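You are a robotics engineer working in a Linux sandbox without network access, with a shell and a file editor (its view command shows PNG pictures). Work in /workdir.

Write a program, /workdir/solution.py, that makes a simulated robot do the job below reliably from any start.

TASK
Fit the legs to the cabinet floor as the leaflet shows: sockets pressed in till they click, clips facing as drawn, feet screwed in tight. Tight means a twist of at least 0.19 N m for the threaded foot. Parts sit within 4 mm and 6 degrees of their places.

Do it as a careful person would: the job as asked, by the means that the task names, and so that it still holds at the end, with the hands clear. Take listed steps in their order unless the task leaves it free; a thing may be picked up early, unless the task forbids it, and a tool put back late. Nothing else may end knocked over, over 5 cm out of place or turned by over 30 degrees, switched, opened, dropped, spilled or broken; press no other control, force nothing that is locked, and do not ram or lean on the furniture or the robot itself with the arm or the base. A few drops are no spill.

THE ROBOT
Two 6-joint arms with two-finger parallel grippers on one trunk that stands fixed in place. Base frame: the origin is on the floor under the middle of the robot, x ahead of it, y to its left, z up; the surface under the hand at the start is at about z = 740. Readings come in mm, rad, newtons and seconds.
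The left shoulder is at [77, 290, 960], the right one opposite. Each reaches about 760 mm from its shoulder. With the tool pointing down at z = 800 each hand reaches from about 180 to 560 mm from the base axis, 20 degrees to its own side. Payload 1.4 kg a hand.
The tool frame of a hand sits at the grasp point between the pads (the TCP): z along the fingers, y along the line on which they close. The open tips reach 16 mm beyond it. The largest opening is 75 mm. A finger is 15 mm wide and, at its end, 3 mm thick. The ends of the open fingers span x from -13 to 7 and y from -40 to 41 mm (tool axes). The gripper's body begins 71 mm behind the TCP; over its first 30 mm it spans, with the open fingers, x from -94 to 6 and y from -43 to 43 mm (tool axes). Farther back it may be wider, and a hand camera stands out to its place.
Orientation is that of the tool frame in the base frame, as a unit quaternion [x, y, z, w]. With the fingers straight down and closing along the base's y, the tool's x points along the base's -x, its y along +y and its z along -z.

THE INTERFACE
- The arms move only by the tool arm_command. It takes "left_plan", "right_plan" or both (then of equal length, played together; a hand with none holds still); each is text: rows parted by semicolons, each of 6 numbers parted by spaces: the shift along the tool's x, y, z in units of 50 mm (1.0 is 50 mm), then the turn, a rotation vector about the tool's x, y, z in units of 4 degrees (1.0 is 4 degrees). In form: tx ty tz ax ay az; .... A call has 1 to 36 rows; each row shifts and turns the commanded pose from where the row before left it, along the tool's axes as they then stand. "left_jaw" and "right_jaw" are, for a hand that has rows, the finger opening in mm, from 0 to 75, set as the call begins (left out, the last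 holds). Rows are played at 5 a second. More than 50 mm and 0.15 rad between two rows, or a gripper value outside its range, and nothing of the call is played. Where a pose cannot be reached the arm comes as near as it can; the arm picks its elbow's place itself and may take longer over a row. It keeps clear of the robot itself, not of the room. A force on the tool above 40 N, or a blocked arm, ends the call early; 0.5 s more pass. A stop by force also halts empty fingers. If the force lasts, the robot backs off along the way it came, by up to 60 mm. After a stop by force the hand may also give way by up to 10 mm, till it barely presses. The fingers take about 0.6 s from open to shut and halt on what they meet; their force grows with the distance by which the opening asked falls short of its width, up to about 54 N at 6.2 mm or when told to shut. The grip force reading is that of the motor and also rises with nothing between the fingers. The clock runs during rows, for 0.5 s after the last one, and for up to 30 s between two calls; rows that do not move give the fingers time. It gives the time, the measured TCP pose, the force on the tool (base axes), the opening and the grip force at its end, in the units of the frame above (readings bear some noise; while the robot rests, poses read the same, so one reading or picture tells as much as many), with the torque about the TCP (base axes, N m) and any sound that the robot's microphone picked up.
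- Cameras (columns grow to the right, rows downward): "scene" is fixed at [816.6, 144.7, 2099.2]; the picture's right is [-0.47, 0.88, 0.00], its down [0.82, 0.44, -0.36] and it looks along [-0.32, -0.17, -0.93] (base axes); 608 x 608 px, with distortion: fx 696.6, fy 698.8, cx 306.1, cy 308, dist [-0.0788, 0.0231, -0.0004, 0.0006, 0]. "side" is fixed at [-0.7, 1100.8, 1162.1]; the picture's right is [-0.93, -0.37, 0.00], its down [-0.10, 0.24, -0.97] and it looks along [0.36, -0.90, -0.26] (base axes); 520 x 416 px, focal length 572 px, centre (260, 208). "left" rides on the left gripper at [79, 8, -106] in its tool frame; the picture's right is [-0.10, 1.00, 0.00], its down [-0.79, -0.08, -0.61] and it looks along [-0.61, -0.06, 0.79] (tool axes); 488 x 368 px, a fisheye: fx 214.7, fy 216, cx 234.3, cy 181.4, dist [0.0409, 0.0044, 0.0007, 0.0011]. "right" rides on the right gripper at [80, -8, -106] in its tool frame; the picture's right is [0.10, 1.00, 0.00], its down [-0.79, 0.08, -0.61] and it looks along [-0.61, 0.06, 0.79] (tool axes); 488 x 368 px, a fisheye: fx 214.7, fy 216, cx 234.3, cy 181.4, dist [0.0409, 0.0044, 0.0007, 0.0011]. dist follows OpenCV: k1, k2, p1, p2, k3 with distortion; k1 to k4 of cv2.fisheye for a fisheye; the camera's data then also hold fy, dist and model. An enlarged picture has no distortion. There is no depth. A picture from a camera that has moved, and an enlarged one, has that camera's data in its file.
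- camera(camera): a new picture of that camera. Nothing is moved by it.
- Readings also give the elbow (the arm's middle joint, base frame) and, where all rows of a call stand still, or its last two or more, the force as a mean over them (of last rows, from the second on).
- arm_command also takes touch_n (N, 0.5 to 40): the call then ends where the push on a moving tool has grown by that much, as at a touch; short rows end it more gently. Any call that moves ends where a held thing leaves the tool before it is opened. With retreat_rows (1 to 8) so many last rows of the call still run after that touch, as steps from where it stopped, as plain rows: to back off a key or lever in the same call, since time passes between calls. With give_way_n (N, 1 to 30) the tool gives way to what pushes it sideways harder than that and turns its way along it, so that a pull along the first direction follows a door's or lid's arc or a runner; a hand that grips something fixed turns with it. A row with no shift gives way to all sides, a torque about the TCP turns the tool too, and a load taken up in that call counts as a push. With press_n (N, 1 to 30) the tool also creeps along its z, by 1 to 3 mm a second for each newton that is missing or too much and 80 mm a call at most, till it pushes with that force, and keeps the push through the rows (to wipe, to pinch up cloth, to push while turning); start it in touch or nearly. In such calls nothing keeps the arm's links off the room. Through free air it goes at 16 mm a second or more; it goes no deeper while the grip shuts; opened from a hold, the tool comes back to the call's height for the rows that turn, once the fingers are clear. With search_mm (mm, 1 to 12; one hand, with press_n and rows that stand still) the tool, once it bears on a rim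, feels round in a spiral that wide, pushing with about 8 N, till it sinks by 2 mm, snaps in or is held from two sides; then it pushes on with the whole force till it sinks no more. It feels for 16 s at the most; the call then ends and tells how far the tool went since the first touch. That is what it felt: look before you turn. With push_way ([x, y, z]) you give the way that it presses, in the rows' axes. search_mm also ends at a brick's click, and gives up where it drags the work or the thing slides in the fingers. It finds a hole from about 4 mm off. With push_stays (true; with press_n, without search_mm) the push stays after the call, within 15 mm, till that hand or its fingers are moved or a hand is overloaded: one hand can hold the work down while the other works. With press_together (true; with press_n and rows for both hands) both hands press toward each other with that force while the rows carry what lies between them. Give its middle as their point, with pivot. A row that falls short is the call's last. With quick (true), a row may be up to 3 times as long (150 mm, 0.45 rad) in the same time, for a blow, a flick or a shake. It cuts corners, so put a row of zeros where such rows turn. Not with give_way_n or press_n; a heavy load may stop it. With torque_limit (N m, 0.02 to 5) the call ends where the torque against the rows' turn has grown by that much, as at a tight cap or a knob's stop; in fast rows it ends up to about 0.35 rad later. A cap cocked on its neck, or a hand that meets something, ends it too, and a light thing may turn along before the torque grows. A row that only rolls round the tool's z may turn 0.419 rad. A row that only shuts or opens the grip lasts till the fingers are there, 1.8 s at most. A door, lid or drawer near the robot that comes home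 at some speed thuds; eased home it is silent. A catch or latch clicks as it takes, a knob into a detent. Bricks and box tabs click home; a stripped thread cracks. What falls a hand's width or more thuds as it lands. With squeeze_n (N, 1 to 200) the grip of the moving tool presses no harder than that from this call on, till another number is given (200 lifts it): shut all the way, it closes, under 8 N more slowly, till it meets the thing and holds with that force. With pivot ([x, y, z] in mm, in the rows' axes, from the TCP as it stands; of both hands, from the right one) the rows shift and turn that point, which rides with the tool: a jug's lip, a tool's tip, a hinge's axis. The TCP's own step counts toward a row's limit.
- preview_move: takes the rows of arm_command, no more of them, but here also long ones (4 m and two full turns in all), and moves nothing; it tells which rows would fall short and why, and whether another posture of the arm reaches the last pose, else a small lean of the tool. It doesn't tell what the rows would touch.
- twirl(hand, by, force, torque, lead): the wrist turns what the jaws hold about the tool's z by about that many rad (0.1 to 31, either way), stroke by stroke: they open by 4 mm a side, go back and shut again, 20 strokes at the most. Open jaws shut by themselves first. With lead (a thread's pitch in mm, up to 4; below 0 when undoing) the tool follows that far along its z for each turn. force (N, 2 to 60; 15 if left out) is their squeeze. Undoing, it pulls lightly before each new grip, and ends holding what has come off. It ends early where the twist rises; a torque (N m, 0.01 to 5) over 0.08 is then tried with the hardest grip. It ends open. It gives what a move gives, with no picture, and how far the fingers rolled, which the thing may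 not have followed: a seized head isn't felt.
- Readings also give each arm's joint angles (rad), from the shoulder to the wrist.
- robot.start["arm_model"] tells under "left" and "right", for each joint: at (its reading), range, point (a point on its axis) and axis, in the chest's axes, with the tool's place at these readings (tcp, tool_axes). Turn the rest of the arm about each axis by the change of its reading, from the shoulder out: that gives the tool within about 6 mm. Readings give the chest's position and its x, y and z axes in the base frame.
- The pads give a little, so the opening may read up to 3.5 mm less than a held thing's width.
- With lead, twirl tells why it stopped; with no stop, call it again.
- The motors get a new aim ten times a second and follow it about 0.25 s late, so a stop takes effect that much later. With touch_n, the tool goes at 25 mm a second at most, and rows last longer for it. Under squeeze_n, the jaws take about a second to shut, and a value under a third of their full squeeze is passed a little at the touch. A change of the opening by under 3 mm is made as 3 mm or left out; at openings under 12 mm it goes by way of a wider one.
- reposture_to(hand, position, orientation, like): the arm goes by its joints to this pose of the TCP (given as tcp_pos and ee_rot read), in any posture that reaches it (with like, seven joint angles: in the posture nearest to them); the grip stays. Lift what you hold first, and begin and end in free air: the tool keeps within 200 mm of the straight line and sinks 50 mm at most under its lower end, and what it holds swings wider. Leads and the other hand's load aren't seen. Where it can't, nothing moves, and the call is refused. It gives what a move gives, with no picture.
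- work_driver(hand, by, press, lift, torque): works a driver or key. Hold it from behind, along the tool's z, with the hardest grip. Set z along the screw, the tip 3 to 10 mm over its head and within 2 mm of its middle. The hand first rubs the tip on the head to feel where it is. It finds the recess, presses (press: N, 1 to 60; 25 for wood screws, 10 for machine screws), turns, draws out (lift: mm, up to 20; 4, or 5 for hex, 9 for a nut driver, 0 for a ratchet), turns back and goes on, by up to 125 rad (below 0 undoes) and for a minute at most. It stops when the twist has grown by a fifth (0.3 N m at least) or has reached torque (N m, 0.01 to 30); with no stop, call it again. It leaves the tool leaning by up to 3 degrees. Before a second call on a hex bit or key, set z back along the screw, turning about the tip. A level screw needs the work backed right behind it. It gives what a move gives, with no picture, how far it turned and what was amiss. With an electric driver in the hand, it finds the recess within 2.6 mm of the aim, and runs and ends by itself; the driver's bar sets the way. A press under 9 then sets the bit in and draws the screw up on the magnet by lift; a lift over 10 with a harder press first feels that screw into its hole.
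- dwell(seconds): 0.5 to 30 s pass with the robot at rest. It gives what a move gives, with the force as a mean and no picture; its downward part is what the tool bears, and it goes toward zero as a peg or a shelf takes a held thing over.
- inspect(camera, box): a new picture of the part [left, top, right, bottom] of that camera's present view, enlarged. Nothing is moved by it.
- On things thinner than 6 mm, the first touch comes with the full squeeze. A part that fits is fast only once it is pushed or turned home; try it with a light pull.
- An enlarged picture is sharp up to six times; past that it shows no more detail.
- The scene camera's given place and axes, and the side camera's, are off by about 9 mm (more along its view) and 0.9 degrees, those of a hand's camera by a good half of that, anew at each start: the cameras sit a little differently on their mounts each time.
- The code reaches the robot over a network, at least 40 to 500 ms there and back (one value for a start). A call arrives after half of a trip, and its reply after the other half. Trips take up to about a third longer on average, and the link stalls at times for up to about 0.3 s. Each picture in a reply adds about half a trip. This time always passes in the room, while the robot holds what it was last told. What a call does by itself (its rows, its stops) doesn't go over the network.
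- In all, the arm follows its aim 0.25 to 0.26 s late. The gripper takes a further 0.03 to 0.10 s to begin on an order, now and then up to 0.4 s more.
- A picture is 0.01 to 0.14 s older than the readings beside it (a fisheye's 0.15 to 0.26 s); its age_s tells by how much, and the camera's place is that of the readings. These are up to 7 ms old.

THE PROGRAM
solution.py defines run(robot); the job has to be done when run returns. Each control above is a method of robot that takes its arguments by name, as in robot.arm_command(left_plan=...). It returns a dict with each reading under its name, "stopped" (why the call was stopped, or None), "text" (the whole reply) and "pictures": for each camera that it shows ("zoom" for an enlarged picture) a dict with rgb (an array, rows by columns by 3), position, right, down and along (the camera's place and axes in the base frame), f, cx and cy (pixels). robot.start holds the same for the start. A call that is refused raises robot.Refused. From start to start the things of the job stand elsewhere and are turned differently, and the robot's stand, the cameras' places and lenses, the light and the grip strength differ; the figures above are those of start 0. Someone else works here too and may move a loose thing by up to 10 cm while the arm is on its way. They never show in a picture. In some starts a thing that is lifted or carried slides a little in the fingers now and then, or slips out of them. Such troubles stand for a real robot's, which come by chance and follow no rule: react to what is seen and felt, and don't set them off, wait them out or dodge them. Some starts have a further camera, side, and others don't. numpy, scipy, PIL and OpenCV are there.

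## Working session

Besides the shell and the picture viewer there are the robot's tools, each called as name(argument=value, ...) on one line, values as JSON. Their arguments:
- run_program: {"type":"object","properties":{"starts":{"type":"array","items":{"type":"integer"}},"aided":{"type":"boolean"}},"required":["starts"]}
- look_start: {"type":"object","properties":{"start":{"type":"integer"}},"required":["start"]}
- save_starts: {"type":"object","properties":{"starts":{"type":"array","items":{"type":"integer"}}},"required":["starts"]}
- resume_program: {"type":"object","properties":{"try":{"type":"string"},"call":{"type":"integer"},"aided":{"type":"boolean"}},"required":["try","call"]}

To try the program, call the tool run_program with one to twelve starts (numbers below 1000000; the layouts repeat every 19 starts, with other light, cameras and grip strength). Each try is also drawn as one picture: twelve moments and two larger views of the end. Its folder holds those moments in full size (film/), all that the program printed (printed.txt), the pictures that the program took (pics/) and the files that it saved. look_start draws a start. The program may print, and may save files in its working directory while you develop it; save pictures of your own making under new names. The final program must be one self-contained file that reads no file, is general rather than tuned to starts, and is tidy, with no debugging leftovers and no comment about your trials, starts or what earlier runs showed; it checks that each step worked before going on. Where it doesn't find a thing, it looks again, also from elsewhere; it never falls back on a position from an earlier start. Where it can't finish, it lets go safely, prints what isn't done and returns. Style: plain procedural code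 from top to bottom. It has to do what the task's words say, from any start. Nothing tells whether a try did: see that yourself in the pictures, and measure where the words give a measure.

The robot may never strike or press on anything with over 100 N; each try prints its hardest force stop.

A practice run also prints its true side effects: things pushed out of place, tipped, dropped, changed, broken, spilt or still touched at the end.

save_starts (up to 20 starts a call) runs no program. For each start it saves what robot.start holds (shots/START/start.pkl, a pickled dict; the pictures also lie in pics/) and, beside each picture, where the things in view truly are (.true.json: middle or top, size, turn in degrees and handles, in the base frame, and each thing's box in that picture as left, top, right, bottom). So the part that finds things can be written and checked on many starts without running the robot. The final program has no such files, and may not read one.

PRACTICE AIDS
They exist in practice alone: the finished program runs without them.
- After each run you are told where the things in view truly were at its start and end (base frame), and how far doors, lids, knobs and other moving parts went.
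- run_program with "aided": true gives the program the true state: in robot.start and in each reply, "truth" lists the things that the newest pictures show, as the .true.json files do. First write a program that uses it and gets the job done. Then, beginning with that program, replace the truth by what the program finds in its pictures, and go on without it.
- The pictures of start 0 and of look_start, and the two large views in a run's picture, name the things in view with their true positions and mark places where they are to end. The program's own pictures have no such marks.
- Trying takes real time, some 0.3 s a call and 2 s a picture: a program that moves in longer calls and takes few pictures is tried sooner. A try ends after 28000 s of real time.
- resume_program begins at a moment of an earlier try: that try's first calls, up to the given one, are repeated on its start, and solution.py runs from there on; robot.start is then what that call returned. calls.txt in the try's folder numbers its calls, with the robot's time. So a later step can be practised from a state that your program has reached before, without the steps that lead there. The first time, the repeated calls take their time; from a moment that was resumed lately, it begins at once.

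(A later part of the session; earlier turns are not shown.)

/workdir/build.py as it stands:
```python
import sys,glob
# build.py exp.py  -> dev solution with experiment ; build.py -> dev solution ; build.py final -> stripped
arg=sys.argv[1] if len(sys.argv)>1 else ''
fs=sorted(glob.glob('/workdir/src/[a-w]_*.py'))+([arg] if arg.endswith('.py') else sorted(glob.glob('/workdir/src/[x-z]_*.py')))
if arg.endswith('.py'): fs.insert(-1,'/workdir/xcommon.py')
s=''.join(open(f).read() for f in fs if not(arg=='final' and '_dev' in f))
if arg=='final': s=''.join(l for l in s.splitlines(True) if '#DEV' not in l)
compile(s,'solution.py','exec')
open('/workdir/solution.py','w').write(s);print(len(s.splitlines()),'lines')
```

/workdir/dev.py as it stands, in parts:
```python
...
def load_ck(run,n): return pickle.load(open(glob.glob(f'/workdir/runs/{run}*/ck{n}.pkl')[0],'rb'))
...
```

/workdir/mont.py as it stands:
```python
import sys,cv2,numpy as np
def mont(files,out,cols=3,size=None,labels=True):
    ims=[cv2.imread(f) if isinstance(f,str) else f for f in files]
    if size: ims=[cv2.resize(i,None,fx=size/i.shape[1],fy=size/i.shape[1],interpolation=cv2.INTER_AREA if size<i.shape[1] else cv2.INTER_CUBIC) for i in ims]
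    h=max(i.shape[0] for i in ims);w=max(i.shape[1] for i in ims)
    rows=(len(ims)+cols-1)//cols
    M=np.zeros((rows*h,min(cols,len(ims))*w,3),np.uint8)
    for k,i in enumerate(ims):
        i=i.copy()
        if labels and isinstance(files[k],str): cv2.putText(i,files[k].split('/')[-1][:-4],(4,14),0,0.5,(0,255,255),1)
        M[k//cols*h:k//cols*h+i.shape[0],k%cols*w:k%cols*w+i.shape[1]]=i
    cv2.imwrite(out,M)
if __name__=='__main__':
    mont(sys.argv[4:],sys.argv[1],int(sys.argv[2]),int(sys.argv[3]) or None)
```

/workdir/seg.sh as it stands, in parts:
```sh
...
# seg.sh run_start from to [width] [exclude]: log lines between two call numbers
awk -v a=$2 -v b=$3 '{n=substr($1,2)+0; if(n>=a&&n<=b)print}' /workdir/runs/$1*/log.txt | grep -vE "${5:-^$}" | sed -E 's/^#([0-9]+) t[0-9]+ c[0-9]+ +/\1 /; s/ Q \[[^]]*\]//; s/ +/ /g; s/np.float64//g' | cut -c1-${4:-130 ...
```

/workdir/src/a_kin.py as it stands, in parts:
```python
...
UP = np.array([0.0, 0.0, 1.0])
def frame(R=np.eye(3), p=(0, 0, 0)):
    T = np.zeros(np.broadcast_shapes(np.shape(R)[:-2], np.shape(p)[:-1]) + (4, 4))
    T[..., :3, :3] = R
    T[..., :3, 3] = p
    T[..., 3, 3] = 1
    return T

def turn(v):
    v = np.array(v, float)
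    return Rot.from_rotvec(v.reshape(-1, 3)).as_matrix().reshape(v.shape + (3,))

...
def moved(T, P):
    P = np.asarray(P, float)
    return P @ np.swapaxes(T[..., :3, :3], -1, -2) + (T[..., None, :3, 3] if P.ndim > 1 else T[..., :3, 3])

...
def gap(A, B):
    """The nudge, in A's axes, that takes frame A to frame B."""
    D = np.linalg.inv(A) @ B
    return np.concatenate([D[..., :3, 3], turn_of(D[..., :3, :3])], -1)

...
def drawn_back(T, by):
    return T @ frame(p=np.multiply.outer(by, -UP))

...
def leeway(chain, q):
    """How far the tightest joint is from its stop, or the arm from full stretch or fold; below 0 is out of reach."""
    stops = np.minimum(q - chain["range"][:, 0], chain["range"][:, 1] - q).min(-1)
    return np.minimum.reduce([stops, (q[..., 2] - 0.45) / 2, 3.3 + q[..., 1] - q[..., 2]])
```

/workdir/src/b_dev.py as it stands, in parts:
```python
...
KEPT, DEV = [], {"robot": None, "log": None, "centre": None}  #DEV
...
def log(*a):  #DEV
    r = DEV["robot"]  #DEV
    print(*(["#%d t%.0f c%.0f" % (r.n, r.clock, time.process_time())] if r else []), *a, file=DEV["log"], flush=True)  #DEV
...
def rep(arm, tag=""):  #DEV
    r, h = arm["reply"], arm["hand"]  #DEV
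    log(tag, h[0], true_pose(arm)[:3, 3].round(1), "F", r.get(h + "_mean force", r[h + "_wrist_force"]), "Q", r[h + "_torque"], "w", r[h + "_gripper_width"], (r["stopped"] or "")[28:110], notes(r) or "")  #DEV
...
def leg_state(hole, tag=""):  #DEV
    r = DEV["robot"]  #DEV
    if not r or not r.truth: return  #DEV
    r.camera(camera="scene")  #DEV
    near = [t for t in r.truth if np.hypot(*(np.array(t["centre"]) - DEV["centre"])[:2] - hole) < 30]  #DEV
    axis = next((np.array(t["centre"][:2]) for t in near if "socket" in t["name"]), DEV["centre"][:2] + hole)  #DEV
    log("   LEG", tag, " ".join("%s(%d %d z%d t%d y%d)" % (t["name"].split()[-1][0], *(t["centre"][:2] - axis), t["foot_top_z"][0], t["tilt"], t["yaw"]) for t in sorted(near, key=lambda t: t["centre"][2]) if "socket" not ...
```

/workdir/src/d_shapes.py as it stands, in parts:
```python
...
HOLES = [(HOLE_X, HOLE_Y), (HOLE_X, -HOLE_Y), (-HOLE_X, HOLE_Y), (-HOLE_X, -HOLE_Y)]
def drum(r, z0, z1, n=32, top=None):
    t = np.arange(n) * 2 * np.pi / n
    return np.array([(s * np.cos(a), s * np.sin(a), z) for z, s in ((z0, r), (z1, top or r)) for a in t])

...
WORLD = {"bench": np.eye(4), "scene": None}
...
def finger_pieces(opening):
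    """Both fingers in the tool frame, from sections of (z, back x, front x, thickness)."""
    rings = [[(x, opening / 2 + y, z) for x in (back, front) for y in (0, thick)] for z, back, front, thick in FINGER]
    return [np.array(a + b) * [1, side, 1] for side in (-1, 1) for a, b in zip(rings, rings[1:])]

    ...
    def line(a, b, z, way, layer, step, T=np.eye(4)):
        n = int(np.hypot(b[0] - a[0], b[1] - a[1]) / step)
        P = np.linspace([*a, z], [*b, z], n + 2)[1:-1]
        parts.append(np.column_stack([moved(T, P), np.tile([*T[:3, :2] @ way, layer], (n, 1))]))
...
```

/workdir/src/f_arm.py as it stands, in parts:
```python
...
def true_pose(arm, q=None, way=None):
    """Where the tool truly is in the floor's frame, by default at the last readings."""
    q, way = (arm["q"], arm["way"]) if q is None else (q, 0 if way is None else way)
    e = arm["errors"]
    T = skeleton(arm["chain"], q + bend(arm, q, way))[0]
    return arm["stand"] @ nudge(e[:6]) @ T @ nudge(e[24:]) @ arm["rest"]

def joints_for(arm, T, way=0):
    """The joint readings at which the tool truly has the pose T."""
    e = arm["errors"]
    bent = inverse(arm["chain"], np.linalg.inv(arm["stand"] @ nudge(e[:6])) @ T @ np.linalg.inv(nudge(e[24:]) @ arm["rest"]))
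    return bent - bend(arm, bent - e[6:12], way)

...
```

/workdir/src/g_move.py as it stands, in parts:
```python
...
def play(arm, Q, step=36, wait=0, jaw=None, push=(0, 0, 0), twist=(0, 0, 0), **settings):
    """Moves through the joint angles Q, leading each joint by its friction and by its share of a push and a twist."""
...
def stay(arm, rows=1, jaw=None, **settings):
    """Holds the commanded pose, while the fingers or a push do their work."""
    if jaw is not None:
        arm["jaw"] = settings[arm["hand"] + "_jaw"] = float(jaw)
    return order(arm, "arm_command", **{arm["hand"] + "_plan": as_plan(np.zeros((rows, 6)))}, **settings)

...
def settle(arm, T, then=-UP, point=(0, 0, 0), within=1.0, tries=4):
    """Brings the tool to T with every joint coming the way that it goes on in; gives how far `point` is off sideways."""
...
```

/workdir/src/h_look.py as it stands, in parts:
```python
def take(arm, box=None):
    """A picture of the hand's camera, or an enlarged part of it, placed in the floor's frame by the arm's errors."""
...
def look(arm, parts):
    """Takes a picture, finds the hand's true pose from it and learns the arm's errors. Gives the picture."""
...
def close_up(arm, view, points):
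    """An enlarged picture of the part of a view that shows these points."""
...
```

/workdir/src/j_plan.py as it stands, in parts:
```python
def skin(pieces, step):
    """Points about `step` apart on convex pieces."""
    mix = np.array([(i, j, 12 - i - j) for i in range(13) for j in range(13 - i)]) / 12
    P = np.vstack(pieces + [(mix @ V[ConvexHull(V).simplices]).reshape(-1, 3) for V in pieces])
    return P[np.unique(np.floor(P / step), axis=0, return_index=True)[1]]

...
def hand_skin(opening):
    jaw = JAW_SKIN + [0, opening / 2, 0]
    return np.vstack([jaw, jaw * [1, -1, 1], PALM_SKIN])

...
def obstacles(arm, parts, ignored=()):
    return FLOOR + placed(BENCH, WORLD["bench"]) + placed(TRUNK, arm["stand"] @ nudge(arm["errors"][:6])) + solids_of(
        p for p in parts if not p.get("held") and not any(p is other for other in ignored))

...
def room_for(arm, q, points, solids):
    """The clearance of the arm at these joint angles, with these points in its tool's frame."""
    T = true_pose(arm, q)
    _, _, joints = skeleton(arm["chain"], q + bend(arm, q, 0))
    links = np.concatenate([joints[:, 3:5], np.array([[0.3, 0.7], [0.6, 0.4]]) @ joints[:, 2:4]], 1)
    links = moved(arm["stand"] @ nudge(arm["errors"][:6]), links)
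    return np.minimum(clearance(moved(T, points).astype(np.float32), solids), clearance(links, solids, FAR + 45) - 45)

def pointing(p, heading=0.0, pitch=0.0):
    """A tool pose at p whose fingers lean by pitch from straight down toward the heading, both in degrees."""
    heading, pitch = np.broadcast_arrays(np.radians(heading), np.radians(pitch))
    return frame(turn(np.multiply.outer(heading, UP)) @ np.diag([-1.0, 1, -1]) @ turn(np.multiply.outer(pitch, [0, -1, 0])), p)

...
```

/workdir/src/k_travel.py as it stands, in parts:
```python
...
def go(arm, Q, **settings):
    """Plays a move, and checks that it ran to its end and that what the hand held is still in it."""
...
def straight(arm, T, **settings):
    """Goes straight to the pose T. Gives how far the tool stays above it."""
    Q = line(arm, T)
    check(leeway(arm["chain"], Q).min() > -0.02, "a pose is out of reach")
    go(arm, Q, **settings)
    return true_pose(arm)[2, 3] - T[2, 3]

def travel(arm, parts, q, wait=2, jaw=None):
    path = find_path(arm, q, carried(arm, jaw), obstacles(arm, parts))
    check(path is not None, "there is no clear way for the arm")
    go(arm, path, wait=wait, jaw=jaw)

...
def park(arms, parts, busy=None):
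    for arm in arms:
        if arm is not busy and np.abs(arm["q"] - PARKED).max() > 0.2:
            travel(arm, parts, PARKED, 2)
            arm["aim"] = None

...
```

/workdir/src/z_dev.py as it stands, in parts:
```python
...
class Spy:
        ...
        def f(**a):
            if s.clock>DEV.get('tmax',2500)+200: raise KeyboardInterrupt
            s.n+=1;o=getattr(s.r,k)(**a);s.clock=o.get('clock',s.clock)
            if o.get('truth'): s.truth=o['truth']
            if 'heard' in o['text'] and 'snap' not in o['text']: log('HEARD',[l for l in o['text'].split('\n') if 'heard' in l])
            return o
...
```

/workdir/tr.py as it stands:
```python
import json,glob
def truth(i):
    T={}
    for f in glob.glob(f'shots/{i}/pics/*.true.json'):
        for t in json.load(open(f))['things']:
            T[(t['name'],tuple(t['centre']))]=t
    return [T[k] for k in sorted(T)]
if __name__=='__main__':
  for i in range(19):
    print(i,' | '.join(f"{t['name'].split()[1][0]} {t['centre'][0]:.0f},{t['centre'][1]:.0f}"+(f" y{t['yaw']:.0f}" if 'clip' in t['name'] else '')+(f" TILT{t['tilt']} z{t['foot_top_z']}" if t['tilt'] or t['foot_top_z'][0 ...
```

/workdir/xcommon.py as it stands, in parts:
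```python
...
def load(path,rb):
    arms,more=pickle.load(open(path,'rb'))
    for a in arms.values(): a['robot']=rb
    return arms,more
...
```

```bash
cd /workdir; cat > exp.py <<'E'
def true_yaw(hole):
    r=DEV['robot'];r.camera(camera='scene')
    near=[t for t in r.truth if 'clip' in t['name'] and np.hypot(*(np.array(t['centre'])-DEV['centre'])[:2]-hole)<30]
    t=max(near,key=lambda t:t['centre'][2]);return np.radians(t['yaw']-90),t['tilt']
def rub_poses():
    out=[];finger=skin(finger_pieces(0),1.5)
    for heading,pitch in itertools.product((-90,90),np.r_[-60:-14:2.5,15:61:2.5]):
        tool=drawn_back(pointing([0,0,0],heading,pitch),14);P=moved(tool,finger)
        tool=frame(p=[0,0,-P[:,2].min()+4])@tool;P=moved(tool,finger);P=P[P[:,2]<14];top=P[P[:,2]>12]
        out.append((frame(p=[36-P[:,0].min(),-(top[:,1].min()+top[:,1].max())/2,0])@tool,(pitch/25)**2))
    return out
def work(arms,parts,done=None):
    for hole in (HOLES[2],HOLES[3],HOLES[0]):
        clip=max((p for p in parts if p['kind']=='clip' and p['hole']==hole),key=lambda p:p['goal'][2,3])
        arm=None
        for over,rise in ((1.5,6),(3,6),(0.5,6),(3,9),(5,6)):
            a,tilt=true_yaw(hole);C=frame(turn(a*UP),clip['goal'][:3,3]);clip['T']=C
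            if arm is None:
                best=(np.inf,)
                for b in arms:
                    S=obstacles(b,parts,[clip])
                    for g,c in rub_poses():
                        Q=joints_for(b,np.array([C@frame(p=p)@g for p in((-2,0,0),(9,0,-6),(9,0,25))]));sp=leeway(b['chain'],Q).min()
                        if sp>0.05:
                            room=room_for(b,Q,hand_skin(0),S).min()
                            if room>4: best=min(best,(c+300/(room**2+5)+0.25/sp,b,g,room),key=lambda v:v[0])
                if len(best)==1: log('no pose',hole);break
                _,arm,g,room=best;log('POSE',hole,arm['hand'],g[:3].round(2).tolist(),room)
                park(arms,parts,arm);stay(arm,1,0,squeeze_n=20) if arm['aim'] is not None else play(arm,[arm['q']],jaw=0,wait=3,squeeze_n=20)
                stay(arm,3)
                travel(arm,parts,joints_for(arm,C@frame(p=[9,0,25])@g),3)
            at=lambda x,z: C@frame(p=[x,0,z])@g
            log('TRY',hole,over,rise);leg_state(hole,'before')
            straight(arm,at(12,2-rise),step=8,wait=2);look(arm,parts)
            settle(arm,at(6,2-rise),-C[:3,0],within=1.5,tries=2)
            go(arm,[*line(arm,at(2.0,2-rise)),joints_for(arm,at(-0.9-over,2),arm['way'])],step=1.5,wait=3)
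            rep(arm,'rubbed %s'%gap(C,true_pose(arm)@np.linalg.inv(g))[:3].round(1));leg_state(hole,'rubbed')
            v=take(arm);close_up(arm,v,moved(C,drum(42,0,14)))
            straight(arm,at(5,2),step=0.8,wait=2);leg_state(hole,'left')
        if arm: straight(arm,at(12,30),step=10)
E
python3 - <<'E'
import re
s=open('/workdir/exp.py').read()
E
python3 build.py
```

```text
1956 lines
```

resume_program(try="041_start49", call=885, aided=true)

```text
start 49: the program ran to its end; ended at 1790 s after 63 calls; force stops 0; side effects: none; picture: runs/043_start49/film.png
truly, at the start (base frame, mm): leg tube middle [390.0, 419.0, 804.0], turned -97.0 degrees; leg tube middle [478.0, -217.0, 804.0], turned -90.0 degrees; leg tube middle [479.0, 307.0, 804.0], turned 141.0 degrees; leg tube middle [544.0, -217.0, 804.0], turned -90.0 degrees; kickboard clip middle [331.0, 466.0, 759.0], turned 173.0 degrees; kickboard clip middle [302.0, -315.0, 759.0], turned -92.0 degrees; kickboard clip middle [485.0, 470.0, 759.0], turned 70.0 degrees; kickboard clip middle [367.0, -311.0, 759.0], turned -7.0 degrees; leg socket middle [315.0, 317.0, 772.0], turned -90.0 degrees; threaded foot middle [560.0, 472.0, 774.0], turned 86.0 degrees; leg socket middle [315.0, -227.0, 772.0], turned -90.0 degrees; threaded foot middle [472.0, -300.0, 774.0], turned -90.0 degrees; leg socket middle [400.0, 317.0, 772.0], turned -90.0 degrees; threaded foot middle [555.0, 390.0, 774.0], turned -90.0 degrees; leg socket middle [400.0, -227.0, 772.0], turned -90.0 degrees; threaded foot middle [555.0, -300.0, 774.0], turned -90.0 degrees
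truly, at the end (base frame, mm): leg tube middle [521.0, 205.0, 826.0], turned -22.0 degrees; leg tube middle [521.0, -116.0, 826.0], turned 51.0 degrees; leg tube middle [351.0, 205.0, 826.0], turned -29.0 degrees; leg tube middle [350.0, -115.0, 826.0], turned 137.0 degrees; kickboard clip middle [535.0, 207.0, 809.0], turned 100.0 degrees; kickboard clip middle [339.0, 212.0, 823.0], turned -119.0 degrees; kickboard clip middle [353.0, 217.0, 807.0], turned 169.0 degrees; kickboard clip middle [348.0, -101.0, 809.0], turned -174.0 degrees; leg socket middle [521.0, 204.0, 779.0], turned 172.0 degrees; threaded foot middle [351.0, 205.0, 871.0], turned -110.0 degrees; leg socket middle [521.0, -116.0, 779.0], turned 16.0 degrees; threaded foot middle [521.0, -116.0, 871.0], turned 51.0 degrees; leg socket middle [351.0, 205.0, 779.0], turned -175.0 degrees; threaded foot middle [521.0, 205.0, 871.0], turned 6.0 degrees; leg socket middle [351.0, -115.0, 779.0], turned -160.0 degrees; threaded foot middle [350.0, -115.0, 871.0], turned 152.0 degrees
```

```bash
cd /workdir; grep -E "TRY|LEG|POSE|rubbed|Error|STOP|no pose" runs/043_start49/log.txt | sed -E 's/^#([0-9]+) t[0-9]+ c[0-9]+ +/\1 /; s/ z(774|849)//g; s/(t\([^)]*) y-?[0-9]+\)/\1)/g; s/ Q .*//; s/f\(([^ ]* [^ ]*).*/f(\1)/' | cut -c1-150
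```

```text
886 no pose (-85.0, 160.0)
887 no pose (-85.0, -160.0)
888 POSE (85.0, 160.0) left [[-0.0, -1.0, -0.0, 61.0], [-0.5, 0.0, -0.87, -27.39], [0.87, 0.0, -0.5, 21.11]] 4.463822577590946
891 TRY (85.0, 160.0) 1.5 6
892 LEG before c(14 3 z796 t14 y100) t(0 1 t0) f(0 1)
896 rubbed [-2.3  0.5  1.4] l [147.7 143.8 821.8] F [7.98, 3.0, -2.91]
897 LEG rubbed c(14 3 z796 t14 y100) t(0 1 t0) f(0 1)
901 LEG left c(14 3 z796 t14 y100) t(0 1 t0) f(0 1)
902 TRY (85.0, 160.0) 3 6
903 LEG before c(14 3 z796 t14 y100) t(0 1 t0) f(0 1)
909 rubbed [-3.1  0.6  1. ] l [146.8 143.7 821.9] F [8.01, 2.59, -2.9]
910 LEG rubbed c(14 3 z796 t14 y100) t(0 1 t0) f(0 1)
914 LEG left c(14 3 z796 t14 y100) t(0 1 t0) f(0 1)
915 TRY (85.0, 160.0) 0.5 6
916 LEG before c(14 3 z796 t14 y100) t(0 1 t0) f(0 1)
920 rubbed [-0.9  0.7  0.7] l [148.9 144.1 821.4] F [7.76, 2.79, -3.25]
921 LEG rubbed c(14 3 z796 t14 y100) t(0 1 t0) f(0 1)
925 LEG left c(14 3 z796 t14 y100) t(0 1 t0) f(0 1)
926 TRY (85.0, 160.0) 3 9
927 LEG before c(14 3 z796 t14 y100) t(0 1 t0) f(0 1)
931 rubbed [-4.4  0.6 -0.2] l [145.3 143.6 821.1] F [7.63, 2.89, -3.25]
932 LEG rubbed c(14 3 z796 t14 y100) t(0 1 t0) f(0 1)
936 LEG left c(14 3 z796 t14 y100) t(0 1 t0) f(0 1)
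937 TRY (85.0, 160.0) 5 6
938 LEG before c(14 3 z796 t14 y100) t(0 1 t0) f(0 1)
942 rubbed [-6.9  0.6 -0.5] l [143.  143.2 820.4] F [7.66, 2.86, -3.14]
943 LEG rubbed c(14 3 z796 t14 y100) t(0 1 t0) f(0 1)
947 LEG left c(14 3 z796 t14 y100) t(0 1 t0) f(0 1)
```

```bash
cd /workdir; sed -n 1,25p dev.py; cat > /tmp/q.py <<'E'
import sys;sys.path.insert(0,'/workdir')
from dev import *
exec(open('/workdir/exp.py').read())
arms,parts=load_ck('041_start49',885)[:2]
WORLD.update(pickle.load(open('runs/041_start49/w885.pkl','rb')))
for hole,a in((HOLES[2],-209),(HOLES[3],96)):
  clip=max((p for p in parts if p['kind']=='clip' and p['hole']==hole),key=lambda p:p['goal'][2,3])
  C=frame(turn(np.radians(a)*UP),clip['goal'][:3,3])
  for b in arms:
    S=obstacles(b,parts,[clip])
    for g,c in rub_poses()[::2]:
        Q=joints_for(b,np.array([C@frame(p=p)@g for p in((-2,0,0),(9,0,-6),(9,0,25))]));sp=leeway(b['chain'],Q)
        if sp.min()>0: print(hole,b['hand'],g[:3,0].round(1),g[:3,2].round(2),g[:3,3].round(),sp.round(2),room_for(b,Q,hand_skin(0),S).round(1))
E
python3 /tmp/q.py
```

```text
import glob,pickle,json,time
for f in sorted(glob.glob('/workdir/src/[a-w]_*.py')): exec(compile(open(f).read(),f,'exec'))
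from tr import truth
from mont import mont
from scipy.optimize import least_squares
np.set_printoptions(suppress=True,precision=2,linewidth=200)
OFF={0:(100,0),1:(0,0),2:(50,-50),3:(0,0),4:(50,150),5:(50,-50),6:(100,0),7:(150,50),8:(0,0),9:(100,50),10:(50,0),11:(100,150),12:(150,50),13:(150,0),14:(0,0),15:(0,50),16:(150,150),17:(50,50),18:(0,100)}
def centre(i): return np.array([335+OFF[i%19][0],-105+OFF[i%19][1],0.])
ALL=[(x,y) for x in(-85,85) for y in(-160,160)]
def draw_fit(v,k=1):
    im=cv2.resize(v['rgb'][...,::-1],None,fx=k,fy=k,interpolation=cv2.INTER_CUBIC).copy()
    ok,uv,n,off,hgt,good=v['fit']
    for p,g in zip(uv,good): cv2.circle(im,tuple(np.round((p+0.5)*k-0.5).astype(int)),1,(0,255,0) if g else (0,0,255),-1)
    return im
def draw_fit(v,k=1,gamma=1):
    im=cv2.resize((255*(v['rgb'][...,::-1]/255.)**gamma).astype(np.uint8),None,fx=k,fy=k,interpolation=cv2.INTER_CUBIC).copy()
    if 'hidden' in v:
        im[cv2.resize(v['hidden'],im.shape[1::-1],interpolation=0)>0,0]=110
    if 'fit' in v:
        uv,n,off,hgt=v['fit']
        for p,g in zip(uv,(hgt>0)&(abs(off)<1.2)):
            x,y=np.round((p+0.5)*k-0.5).astype(int);im[y:y+2,x:x+2]=(0,255,0) if g else (0,0,255)
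    return im
def tool_of(r,h): return frame(Rot.from_quat(r[h+'_ee_rot']).as_matrix(),r[h+'_tcp_pos'])
SETS=[96,97,98,99,100,102,103,104,107,108,112,113]
(-85.0, 160.0) left [-0.   0.5  0.9] [-0.    0.87 -0.5 ] [61. 27. 21.] [0.32 0.35 0.26] [2.9 9.9 6.6]
(-85.0, 160.0) left [-0.   0.6  0.8] [-0.    0.82 -0.57] [61. 28. 19.] [0.4  0.43 0.34] [0.4 6.6 7.9]
(-85.0, 160.0) left [-0.   0.6  0.8] [-0.    0.77 -0.64] [61. 29. 17.] [0.48 0.5  0.4 ] [-2.5  3.6 10.1]
(-85.0, 160.0) left [-0.   0.7  0.7] [-0.    0.71 -0.71] [50. 17. 18.] [0.49 0.52 0.42] [-4.2  0.2 11.6]
(-85.0, 160.0) left [-0.   0.8  0.6] [-0.    0.64 -0.77] [43. 12. 18.] [0.53 0.56 0.45] [-2.9 -2.2  9.4]
(-85.0, 160.0) left [-0.   0.8  0.6] [-0.    0.57 -0.82] [41.  7. 19.] [0.57 0.6  0.49] [-5.4 -3.2 11.5]
(-85.0, 160.0) left [-0.   0.9  0.5] [-0.    0.5  -0.87] [40.  5. 19.] [0.61 0.64 0.53] [-4.7 -1.7 13.1]
(-85.0, 160.0) left [-0.   0.9  0.4] [-0.    0.42 -0.91] [40.  3. 19.] [0.65 0.68 0.57] [-4.9 -3.3 12.9]
(-85.0, 160.0) left [-0.   0.9  0.3] [-0.    0.34 -0.94] [40.  2. 19.] [0.69 0.73 0.6 ] [-4.  -4.4 10.9]
(-85.0, 160.0) left [-0.   1.   0.3] [-0.    0.26 -0.97] [40.  3. 19.] [0.73 0.76 0.64] [-3.7 -4.9  8.4]
(-85.0, 160.0) left [-0.   1.  -0.3] [ 0.   -0.3  -0.95] [39.  3. 19.] [0.7 0.7 0.7] [-4.3 -0.2 14.2]
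(-85.0, 160.0) left [-0.   0.9 -0.4] [ 0.   -0.38 -0.92] [39.  2. 19.] [0.65 0.65 0.65] [-3.4 -0.  13.5]
(-85.0, 160.0) left [-0.   0.9 -0.5] [ 0.   -0.46 -0.89] [39.  4. 19.] [0.58 0.58 0.58] [-2.6 -0.9 12.9]
(-85.0, 160.0) left [-0.   0.8 -0.5] [ 0.   -0.54 -0.84] [39.  3. 19.] [0.52 0.52 0.52] [-2.6 -0.9 14.1]
(-85.0, 160.0) left [-0.   0.8 -0.6] [ 0.   -0.61 -0.79] [39.  3. 19.] [0.45 0.45 0.45] [-3.1  0.5 12.5]
(-85.0, 160.0) left [-0.   0.7 -0.7] [ 0.   -0.68 -0.74] [39.  3. 19.] [0.38 0.37 0.37] [-4.1  2.4 10.4]
(-85.0, 160.0) left [-0.   0.7 -0.7] [ 0.   -0.74 -0.68] [40.  4. 18.] [0.29 0.28 0.28] [-2.8  4.5 12.4]
(-85.0, 160.0) left [-0.   0.6 -0.8] [ 0.   -0.79 -0.61] [40.  3. 18.] [0.2  0.19 0.19] [ 0.5  6.1 14.5]
(-85.0, 160.0) left [-0.   0.5 -0.8] [ 0.   -0.84 -0.54] [41.  1. 17.] [0.11 0.09 0.09] [ 2.7  4.2 14.6]
(-85.0, 160.0) left [-0.  -0.5  0.9] [-0.   -0.87 -0.5 ] [ 61. -27.  21.] [0.55 0.56 0.56] [3.  9.9 6.6]
(-85.0, 160.0) left [-0.  -0.6  0.8] [-0.   -0.82 -0.57] [ 61. -28.  19.] [0.62 0.62 0.62] [0.4 6.7 7.9]
(-85.0, 160.0) left [-0.  -0.6  0.8] [-0.   -0.77 -0.64] [ 61. -29.  17.] [0.69 0.66 0.67] [-2.5  3.6 10.1]
(-85.0, 160.0) left [-0.  -0.7  0.7] [-0.   -0.71 -0.71] [ 50. -17.  18.] [0.75 0.7  0.72] [-4.2  0.2 11.6]
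(-85.0, 160.0) left [-0.  -0.8  0.6] [-0.   -0.64 -0.77] [ 43. -12.  18.] [0.77 0.72 0.75] [-2.9 -2.2  9.4]
(-85.0, 160.0) left [-0.  -0.8  0.6] [-0.   -0.57 -0.82] [41. -7. 19.] [0.75 0.72 0.75] [-5.4 -3.2 11.5]
(-85.0, 160.0) left [-0.  -0.9  0.5] [-0.   -0.5  -0.87] [40. -5. 19.] [0.71 0.71 0.72] [-4.7 -1.7 13.1]
(-85.0, 160.0) left [-0.  -0.9  0.4] [-0.   -0.42 -0.91] [40. -3. 19.] [0.66 0.67 0.67] [-4.9 -3.3 12.9]
(-85.0, 160.0) left [-0.  -0.9  0.3] [-0.   -0.34 -0.94] [40. -2. 19.] [0.61 0.62 0.62] [-4.  -4.4 10.9]
(-85.0, 160.0) left [-0.  -1.   0.3] [-0.   -0.26 -0.97] [40. -3. 19.] [0.55 0.56 0.56] [-3.7 -4.9  8.4]
(-85.0, 160.0) left [-0.  -1.  -0.3] [ 0.    0.3  -0.95] [39. -3. 19.] [0.19 0.18 0.18] [-4.3  1.3 14.2]
(-85.0, 160.0) left [-0.  -0.9 -0.4] [ 0.    0.38 -0.92] [39. -2. 19.] [0.13 0.12 0.12] [-3.4  0.  13.5]
(-85.0, 160.0) left [-0.  -0.9 -0.5] [ 0.    0.46 -0.89] [39. -4. 19.] [0.06 0.04 0.04] [-2.6 -0.9 12.8]
(-85.0, 160.0) right [-0.   0.9 -0.5] [ 0.   -0.46 -0.89] [39.  4. 19.] [0.14 0.14 0.07] [-2.6 -0.9 12.9]
(-85.0, 160.0) right [-0.   0.8 -0.5] [ 0.   -0.54 -0.84] [39.  3. 19.] [0.27 0.27 0.23] [-2.5 -0.9 14.1]
(-85.0, 160.0) right [-0.   0.8 -0.6] [ 0.   -0.61 -0.79] [39.  3. 19.] [0.37 0.37 0.34] [-3.   0.5 12.5]
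(-85.0, 160.0) right [-0.   0.7 -0.7] [ 0.   -0.68 -0.74] [39.  3. 19.] [0.45 0.45 0.43] [-4.1  2.4 10.4]
(-85.0, 160.0) right [-0.   0.7 -0.7] [ 0.   -0.74 -0.68] [40.  4. 18.] [0.52 0.52 0.5 ] [-2.8  4.5 12.4]
(-85.0, 160.0) right [-0.   0.6 -0.8] [ 0.   -0.79 -0.61] [40.  3. 18.] [0.57 0.58 0.56] [ 0.5  6.1 14.5]
(-85.0, 160.0) right [-0.   0.5 -0.8] [ 0.   -0.84 -0.54] [41.  1. 17.] [0.62 0.62 0.61] [ 2.7  4.2 14.6]
(-85.0, -160.0) left [-0.   1.  -0.3] [ 0.   -0.3  -0.95] [39.  3. 19.] [0.4  0.44 0.41] [-5.4 -3.3  2. ]
(-85.0, -160.0) left [-0.   0.9 -0.4] [ 0.   -0.38 -0.92] [39.  2. 19.] [0.44 0.48 0.45] [-5.1 -1.6  1.9]
(-85.0, -160.0) left [-0.   0.9 -0.5] [ 0.   -0.46 -0.89] [39.  4. 19.] [0.48 0.52 0.49] [-4.9 -0.6  2.1]
(-85.0, -160.0) left [-0.   0.8 -0.5] [ 0.   -0.54 -0.84] [39.  3. 19.] [0.51 0.55 0.52] [-3.5 -2.2  4.1]
(-85.0, -160.0) left [-0.   0.8 -0.6] [ 0.   -0.61 -0.79] [39.  3. 19.] [0.54 0.58 0.55] [-4.2 -3.9  6.4]
(-85.0, -160.0) left [-0.   0.7 -0.7] [ 0.   -0.68 -0.74] [39.  3. 19.] [0.57 0.6  0.58] [-4.3 -4.   6.9]
(-85.0, -160.0) left [-0.   0.7 -0.7] [ 0.   -0.74 -0.68] [40.  4. 18.] [0.59 0.63 0.61] [-3.7 -3.7  5.2]
(-85.0, -160.0) left [-0.   0.6 -0.8] [ 0.   -0.79 -0.61] [40.  3. 18.] [0.62 0.65 0.64] [-2.6 -1.   5.2]
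(-85.0, -160.0) left [-0.   0.5 -0.8] [ 0.   -0.84 -0.54] [41.  1. 17.] [0.58 0.58 0.58] [-3.7  2.6  8.1]
(-85.0, -160.0) left [-0.  -0.7  0.7] [-0.   -0.71 -0.71] [ 50. -17.  18.] [0.06 0.05 0.05] [-0.6  5.7 -0.3]
(-85.0, -160.0) left [-0.  -0.8  0.6] [-0.   -0.64 -0.77] [ 43. -12.  18.] [0.09 0.08 0.08] [-0.1  2.5  2.8]
(-85.0, -160.0) left [-0.  -0.8  0.6] [-0.   -0.57 -0.82] [41. -7. 19.] [0.1  0.09 0.09] [-0.3  1.1  2.9]
(-85.0, -160.0) left [-0.  -0.9  0.5] [-0.   -0.5  -0.87] [40. -5. 19.] [0.1  0.09 0.09] [-2.9 -1.2  4.7]
(-85.0, -160.0) left [-0.  -0.9  0.4] [-0.   -0.42 -0.91] [40. -3. 19.] [0.09 0.08 0.08] [-4.8 -4.   4.5]
(-85.0, -160.0) left [-0.  -0.9  0.3] [-0.   -0.34 -0.94] [40. -2. 19.] [0.08 0.07 0.07] [-5.2 -7.5  3.6]
(-85.0, -160.0) left [-0.  -1.   0.3] [-0.   -0.26 -0.97] [40. -3. 19.] [0.06 0.05 0.05] [-4.5 -7.1  3.6]
(-85.0, -160.0) right [-0.   0.9  0.3] [-0.    0.34 -0.94] [40.  2. 19.] [0.18 0.18 0.09] [-5.2 -5.3  3.6]
(-85.0, -160.0) right [-0.   1.   0.3] [-0.    0.26 -0.97] [40.  3. 19.] [0.3  0.3  0.21] [-4.8 -7.2  3.5]
(-85.0, -160.0) right [-0.   1.  -0.3] [ 0.   -0.3  -0.95] [39.  3. 19.] [0.76 0.75 0.72] [-5.4 -3.3  2. ]
(-85.0, -160.0) right [-0.   0.9 -0.4] [ 0.   -0.38 -0.92] [39.  2. 19.] [0.8  0.79 0.76] [-5.1 -1.6  1.9]
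(-85.0, -160.0) right [-0.   0.9 -0.5] [ 0.   -0.46 -0.89] [39.  4. 19.] [0.85 0.84 0.81] [-4.9 -0.6  2.1]
(-85.0, -160.0) right [-0.   0.8 -0.5] [ 0.   -0.54 -0.84] [39.  3. 19.] [0.83 0.85 0.85] [-3.5 -2.2  4.1]
(-85.0, -160.0) right [-0.   0.8 -0.6] [ 0.   -0.61 -0.79] [39.  3. 19.] [0.75 0.77 0.82] [-4.2 -3.9  6.4]
(-85.0, -160.0) right [-0.   0.7 -0.7] [ 0.   -0.68 -0.74] [39.  3. 19.] [0.67 0.7  0.74] [-4.3 -4.   6.9]
(-85.0, -160.0) right [-0.   0.7 -0.7] [ 0.   -0.74 -0.68] [40.  4. 18.] [0.6  0.63 0.67] [-3.7 -3.7  5.4]
(-85.0, -160.0) right [-0.   0.6 -0.8] [ 0.   -0.79 -0.61] [40.  3. 18.] [0.53 0.56 0.6 ] [-2.6 -1.   7.8]
(-85.0, -160.0) right [-0.   0.5 -0.8] [ 0.   -0.84 -0.54] [41.  1. 17.] [0.48 0.51 0.54] [-3.7  2.5 10. ]
```

```bash
cd /workdir; python3 - <<'E'
s=open('exp.py').read()
a=s.index('def rub_poses');b=s.index('def work')
s=s[:a]+'''def rub_poses():
    out=[];finger=skin(finger_pieces(0),1.5)
    for az,lean,spin in itertools.product(range(-100,101,20),range(10,56,5),range(0,360,15)):
        tool=frame(turn(np.radians(lean)*np.cross(UP,[np.cos(np.radians(az)),np.sin(np.radians(az)),0])))@pointing([0,0,0],spin,0);P=moved(tool,finger)
        tool=frame(p=[0,0,-P[:,2].min()+4])@tool;P=moved(tool,finger);low=P[:,2]<14
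        if finger[low,2].min()<-10: continue
        c=P[low][P[low,0].argmin()]
        if c[2]<7: tool=frame(p=[0,0,8-c[2]])@tool
        for y in(0,-7,7,-14,14): out.append((frame(p=[36-c[0],y-c[1],0])@tool,(lean/25)**2+(y/5)**2))
    return np.array([o[0] for o in out]),np.array([o[1] for o in out])
def best_rub(arms,parts,clip,C):
    G,cost=rub_poses();best=(np.inf,)
    for b in arms:
        S=obstacles(b,parts,[clip])
        Q=joints_for(b,(C@frame(p=[(-2,0,0),(9,0,-6),(9,0,25)]))[None]@G[:,None]);sp=leeway(b['chain'],Q).min(1)
        k=np.flatnonzero(sp>0.05)
        if not len(k): continue
        room=room_for(b,Q[k].reshape(-1,6),hand_skin(0),S).reshape(-1,3).min(1)
        c=np.where(room>3.5,cost[k]+300/(room**2+5)+0.25/sp[k],np.inf);i=c.argmin()
        best=min(best,(c[i],b,G[k[i]],room[i]),key=lambda v:v[0])
    return best
'''+s[b:]
a=s.index('                best=(np.inf,)\n                for b');b=s.index('                if len(best)==1')
s=s[:a]+'                best=best_rub(arms,parts,clip,C)\n'+s[b:]
open('exp.py','w').write(s)
E
cat > /tmp/q.py <<'E'
import sys;sys.path.insert(0,'/workdir')
from dev import *
exec(open('/workdir/exp.py').read())
arms,parts=load_ck('041_start49',885)[:2]
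WORLD.update(pickle.load(open('runs/041_start49/w885.pkl','rb')))
for hole,a in((HOLES[2],-209),(HOLES[3],96),(HOLES[0],10),(HOLES[2],180),(HOLES[3],180),(HOLES[0],90)):
  clip=max((p for p in parts if p['kind']=='clip' and p['hole']==hole),key=lambda p:p['goal'][2,3])
  C=frame(turn(np.radians(a)*UP),clip['goal'][:3,3]);t=time.time()
  b=best_rub(arms,parts,clip,C)
  print(hole,a,b[0],*([b[1]['hand'],b[2][:3,0],b[2][:3,2],b[2][:3,3],b[3]] if len(b)>1 else []),'%.0fs'%(time.time()-t))
E
python3 /tmp/q.py
```

```text
(-85.0, 160.0) -209 2.9798426150410027 left [-0.66  0.67  0.34] [-0.26  0.22 -0.94] [45.65 -5.72 19.17] 13.662082931137036 4s
(-85.0, -160.0) 96 2.1240131390270047 right [-0.94 -0.24  0.23] [-0.2  -0.17 -0.97] [45.55  1.59 20.26] 14.73091691223145 4s
(85.0, 160.0) 10 4.266974801285929 left [-0.73 -0.6   0.33] [ 0.1  -0.56 -0.82] [41.6   8.25 18.47] 14.34033203125 1s
(-85.0, 160.0) 180 2.6861703572839817 left [-0.43 -0.81  0.4 ] [-0.32 -0.27 -0.91] [45.36  7.82 19.3 ] 15.103973487243664 5s
(-85.0, -160.0) 180 2.46583861433189 right [-0.66  0.69  0.31] [-0.32  0.12 -0.94] [46.4  -4.39 19.27] 14.48708016296387 5s
(85.0, 160.0) 90 2.2977421026795954 left [-0.98  0.02  0.2 ] [-0.2  -0.17 -0.97] [45.19 -0.15 20.63] 14.180796191406216 3s
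```

```bash
cd /workdir; python3 build.py; cat > xl.sh <<'E'
#!/bin/bash
# xl.sh run pattern : compact experiment log
grep -E "$2|Error|STOP|SETB" runs/$1/log.txt | sed -E 's/^#([0-9]+) t[0-9]+ c[0-9]+ +/\1 /; s/ z(774|849)//g; s/(t\([^)]*) y-?[0-9]+\)/\1)/g; s/ Q .*//; s/f\(([^ ]* [^ ]*).*/f(\1)/; s/LEG //' | cut -c1-${3:-150}
E
chmod +x xl.sh
```

```text
1956 lines
```

resume_program(try="041_start49", call=885, aided=true)

```text
start 49: the program ran to its end; ended at 1960 s after 185 calls; force stops 0; side effects: none; picture: runs/044_start49/film.png
truly, at the start (base frame, mm): leg tube middle [390.0, 419.0, 804.0], turned -97.0 degrees; leg tube middle [478.0, -217.0, 804.0], turned -90.0 degrees; leg tube middle [479.0, 307.0, 804.0], turned 141.0 degrees; leg tube middle [544.0, -217.0, 804.0], turned -90.0 degrees; kickboard clip middle [331.0, 466.0, 759.0], turned 173.0 degrees; kickboard clip middle [302.0, -315.0, 759.0], turned -92.0 degrees; kickboard clip middle [485.0, 470.0, 759.0], turned 70.0 degrees; kickboard clip middle [367.0, -311.0, 759.0], turned -7.0 degrees; leg socket middle [315.0, 317.0, 772.0], turned -90.0 degrees; threaded foot middle [560.0, 472.0, 774.0], turned 86.0 degrees; leg socket middle [315.0, -227.0, 772.0], turned -90.0 degrees; threaded foot middle [472.0, -300.0, 774.0], turned -90.0 degrees; leg socket middle [400.0, 317.0, 772.0], turned -90.0 degrees; threaded foot middle [555.0, 390.0, 774.0], turned -90.0 degrees; leg socket middle [400.0, -227.0, 772.0], turned -90.0 degrees; threaded foot middle [555.0, -300.0, 774.0], turned -90.0 degrees
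truly, at the end (base frame, mm): leg tube middle [520.0, 204.0, 826.0], turned -23.0 degrees; leg tube middle [521.0, -116.0, 826.0], turned 51.0 degrees; leg tube middle [351.0, 204.0, 826.0], turned -27.0 degrees; leg tube middle [351.0, -116.0, 826.0], turned 136.0 degrees; kickboard clip middle [532.0, 207.0, 807.0], turned 103.0 degrees; kickboard clip middle [338.0, 208.0, 823.0], turned -109.0 degrees; kickboard clip middle [354.0, 216.0, 807.0], turned 169.0 degrees; kickboard clip middle [349.0, -104.0, 807.0], turned -172.0 degrees; leg socket middle [521.0, 204.0, 779.0], turned 172.0 degrees; threaded foot middle [351.0, 204.0, 871.0], turned -108.0 degrees; leg socket middle [521.0, -116.0, 779.0], turned 16.0 degrees; threaded foot middle [521.0, -116.0, 871.0], turned 51.0 degrees; leg socket middle [351.0, 205.0, 779.0], turned -175.0 degrees; threaded foot middle [520.0, 204.0, 871.0], turned 5.0 degrees; leg socket middle [351.0, -115.0, 779.0], turned -160.0 degrees; threaded foot middle [351.0, -116.0, 871.0], turned 150.0 degrees
```

```bash
cd /workdir; ./xl.sh 044_start49 "TRY|LEG (rubbed|left)|POSE|rubbed \[|no pose" | sed 's/ [lr] \[.*//'
```

```text
886 POSE (-85.0, 160.0) left [[-0.66, 0.7, -0.26, 45.65], [0.67, 0.71, 0.22, -5.72], [0.34, -0.03, -0.94, 19.17]] 13.662082931137036
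889 TRY (-85.0, 160.0) 1.5 6
894 rubbed [-0.7  0.6  1.2]
895 rubbed c(4 12 z800 t0 y170) c(-10 5 z814 t1 y-118) t(1 -1 t1) f(1 -1)
899 left c(3 12 z800 t0 y169) c(-12 6 z810 t15 y-117) t(0 -1 t0) f(0 -1)
900 TRY (-85.0, 160.0) 3 6
906 rubbed [-0.5  1.8 -0.9]
907 rubbed c(4 12 z800 t0 y170) c(-11 4 z813 t4 y-115) t(1 -1 t0) f(1 -1)
911 left c(3 12 z800 t0 y170) c(-12 5 z810 t15 y-115) t(0 -1 t0) f(0 -1)
912 TRY (-85.0, 160.0) 0.5 6
917 rubbed [-1.8  0.6  2.7]
918 rubbed c(4 12 z800 t1 y169) c(-9 4 z814 t2 y-115) t(2 -1 t2) f(3 -2)
922 left c(3 12 z800 t0 y168) c(-13 5 z810 t14 y-113) t(0 -1 t0) f(0 -1)
923 TRY (-85.0, 160.0) 3 9
928 rubbed [-1.1  1.8 -0.7]
929 rubbed c(3 12 z799 t3 y169) c(-10 3 z815 t2 y-112) t(2 -1 t2) f(3 -2)
933 left c(3 12 z800 t0 y169) c(-13 4 z810 t14 y-112) t(0 -1 t0) f(0 -1)
934 TRY (-85.0, 160.0) 5 6
939 rubbed [-0.6  3.8 -1.7]
940 rubbed c(3 11 z800 t0 y169) c(-11 3 z813 t4 y-107) t(1 -1 t1) f(2 -1)
944 left c(3 11 z800 t0 y169) c(-12 3 z810 t11 y-108) t(0 -1 t0) f(0 -1)
946 POSE (-85.0, -160.0) right [[-0.94, -0.27, -0.2, 45.55], [-0.24, 0.96, -0.17, 1.59], [0.23, -0.11, -0.97, 20.26]] 14.73091691223145
952 TRY (-85.0, -160.0) 1.5 6
957 rubbed [-1.  -1.   0.7]
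958 rubbed c(-2 11 z800 t1 y-175) t(-1 -1 t1) f(-1 -2)
962 left c(-2 11 z800 t0 y-175) t(-1 -1 t0) f(-1 -1)
963 TRY (-85.0, -160.0) 3 6
968 rubbed [-1.6  2.   1.5]
969 rubbed c(-2 10 z800 t2 y-172) t(0 -2 t2) f(0 -4)
973 left c(-2 11 z800 t0 y-172) t(0 -1 t0) f(0 -1)
974 TRY (-85.0, -160.0) 0.5 6
979 rubbed [-1.3  0.   1.2]
980 rubbed c(-2 11 z800 t0 y-172) t(0 -1 t0) f(0 -1)
984 left c(-2 11 z800 t0 y-172) t(0 -1 t0) f(0 -1)
985 TRY (-85.0, -160.0) 3 9
990 rubbed [-1.5 -0.8  0.2]
991 rubbed c(-3 11 z800 t0 y-171) t(0 -1 t0) f(0 -1)
995 left c(-3 11 z800 t0 y-171) t(0 -1 t0) f(0 -1)
996 TRY (-85.0, -160.0) 5 6
1001 rubbed [-1.7 -1.6 -0.3]
1002 rubbed c(-2 10 z801 t3 y-173) t(0 -3 t3) f(1 -5)
1006 left c(-2 11 z800 t0 y-172) t(0 -1 t0) f(0 -1)
1008 POSE (85.0, 160.0) left [[-0.73, -0.68, 0.1, 41.6], [-0.6, 0.56, -0.56, 8.25], [0.33, -0.47, -0.82, 18.47]] 14.34454345703125
1013 TRY (85.0, 160.0) 1.5 6
1019 rubbed [-0.5  1.1  1. ]
1020 rubbed c(11 3 z800 t1 y101) t(-1 0 t0) f(-1 0)
1024 left c(11 2 z800 t0 y101) t(-1 0 t0) f(-1 0)
1025 TRY (85.0, 160.0) 3 6
1030 rubbed [-0.6  0.7  1.1]
1031 rubbed c(11 2 z800 t6 y102) t(-2 0 z773 t3) f(-5 -1)
1035 left c(13 3 z797 t11 y102) t(-1 0 t0) f(-1 0)
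1036 TRY (85.0, 160.0) 0.5 6
1041 rubbed [ 0.1 -0.4  1.5]
1042 rubbed c(12 3 z799 t3 y102) t(-1 0 t0) f(-1 0)
1046 left c(12 2 z799 t2 y102) t(-1 0 t0) f(-1 0)
1047 TRY (85.0, 160.0) 3 9
1052 rubbed [-0.6 -0.1  1.3]
1053 rubbed c(11 2 z800 t2 y103) t(-1 0 t1) f(-2 0)
1057 left c(12 3 z798 t6 y102) t(-1 0 t0) f(-1 0)
1058 TRY (85.0, 160.0) 5 6
1064 rubbed [-0.9  0.3  0.6]
1065 rubbed c(10 2 z800 t5 y104) t(-3 -1 z773 t4) f(-6 -2)
1069 left c(11 3 z800 t0 y103) t(-1 0 t0) f(-1 0)
```

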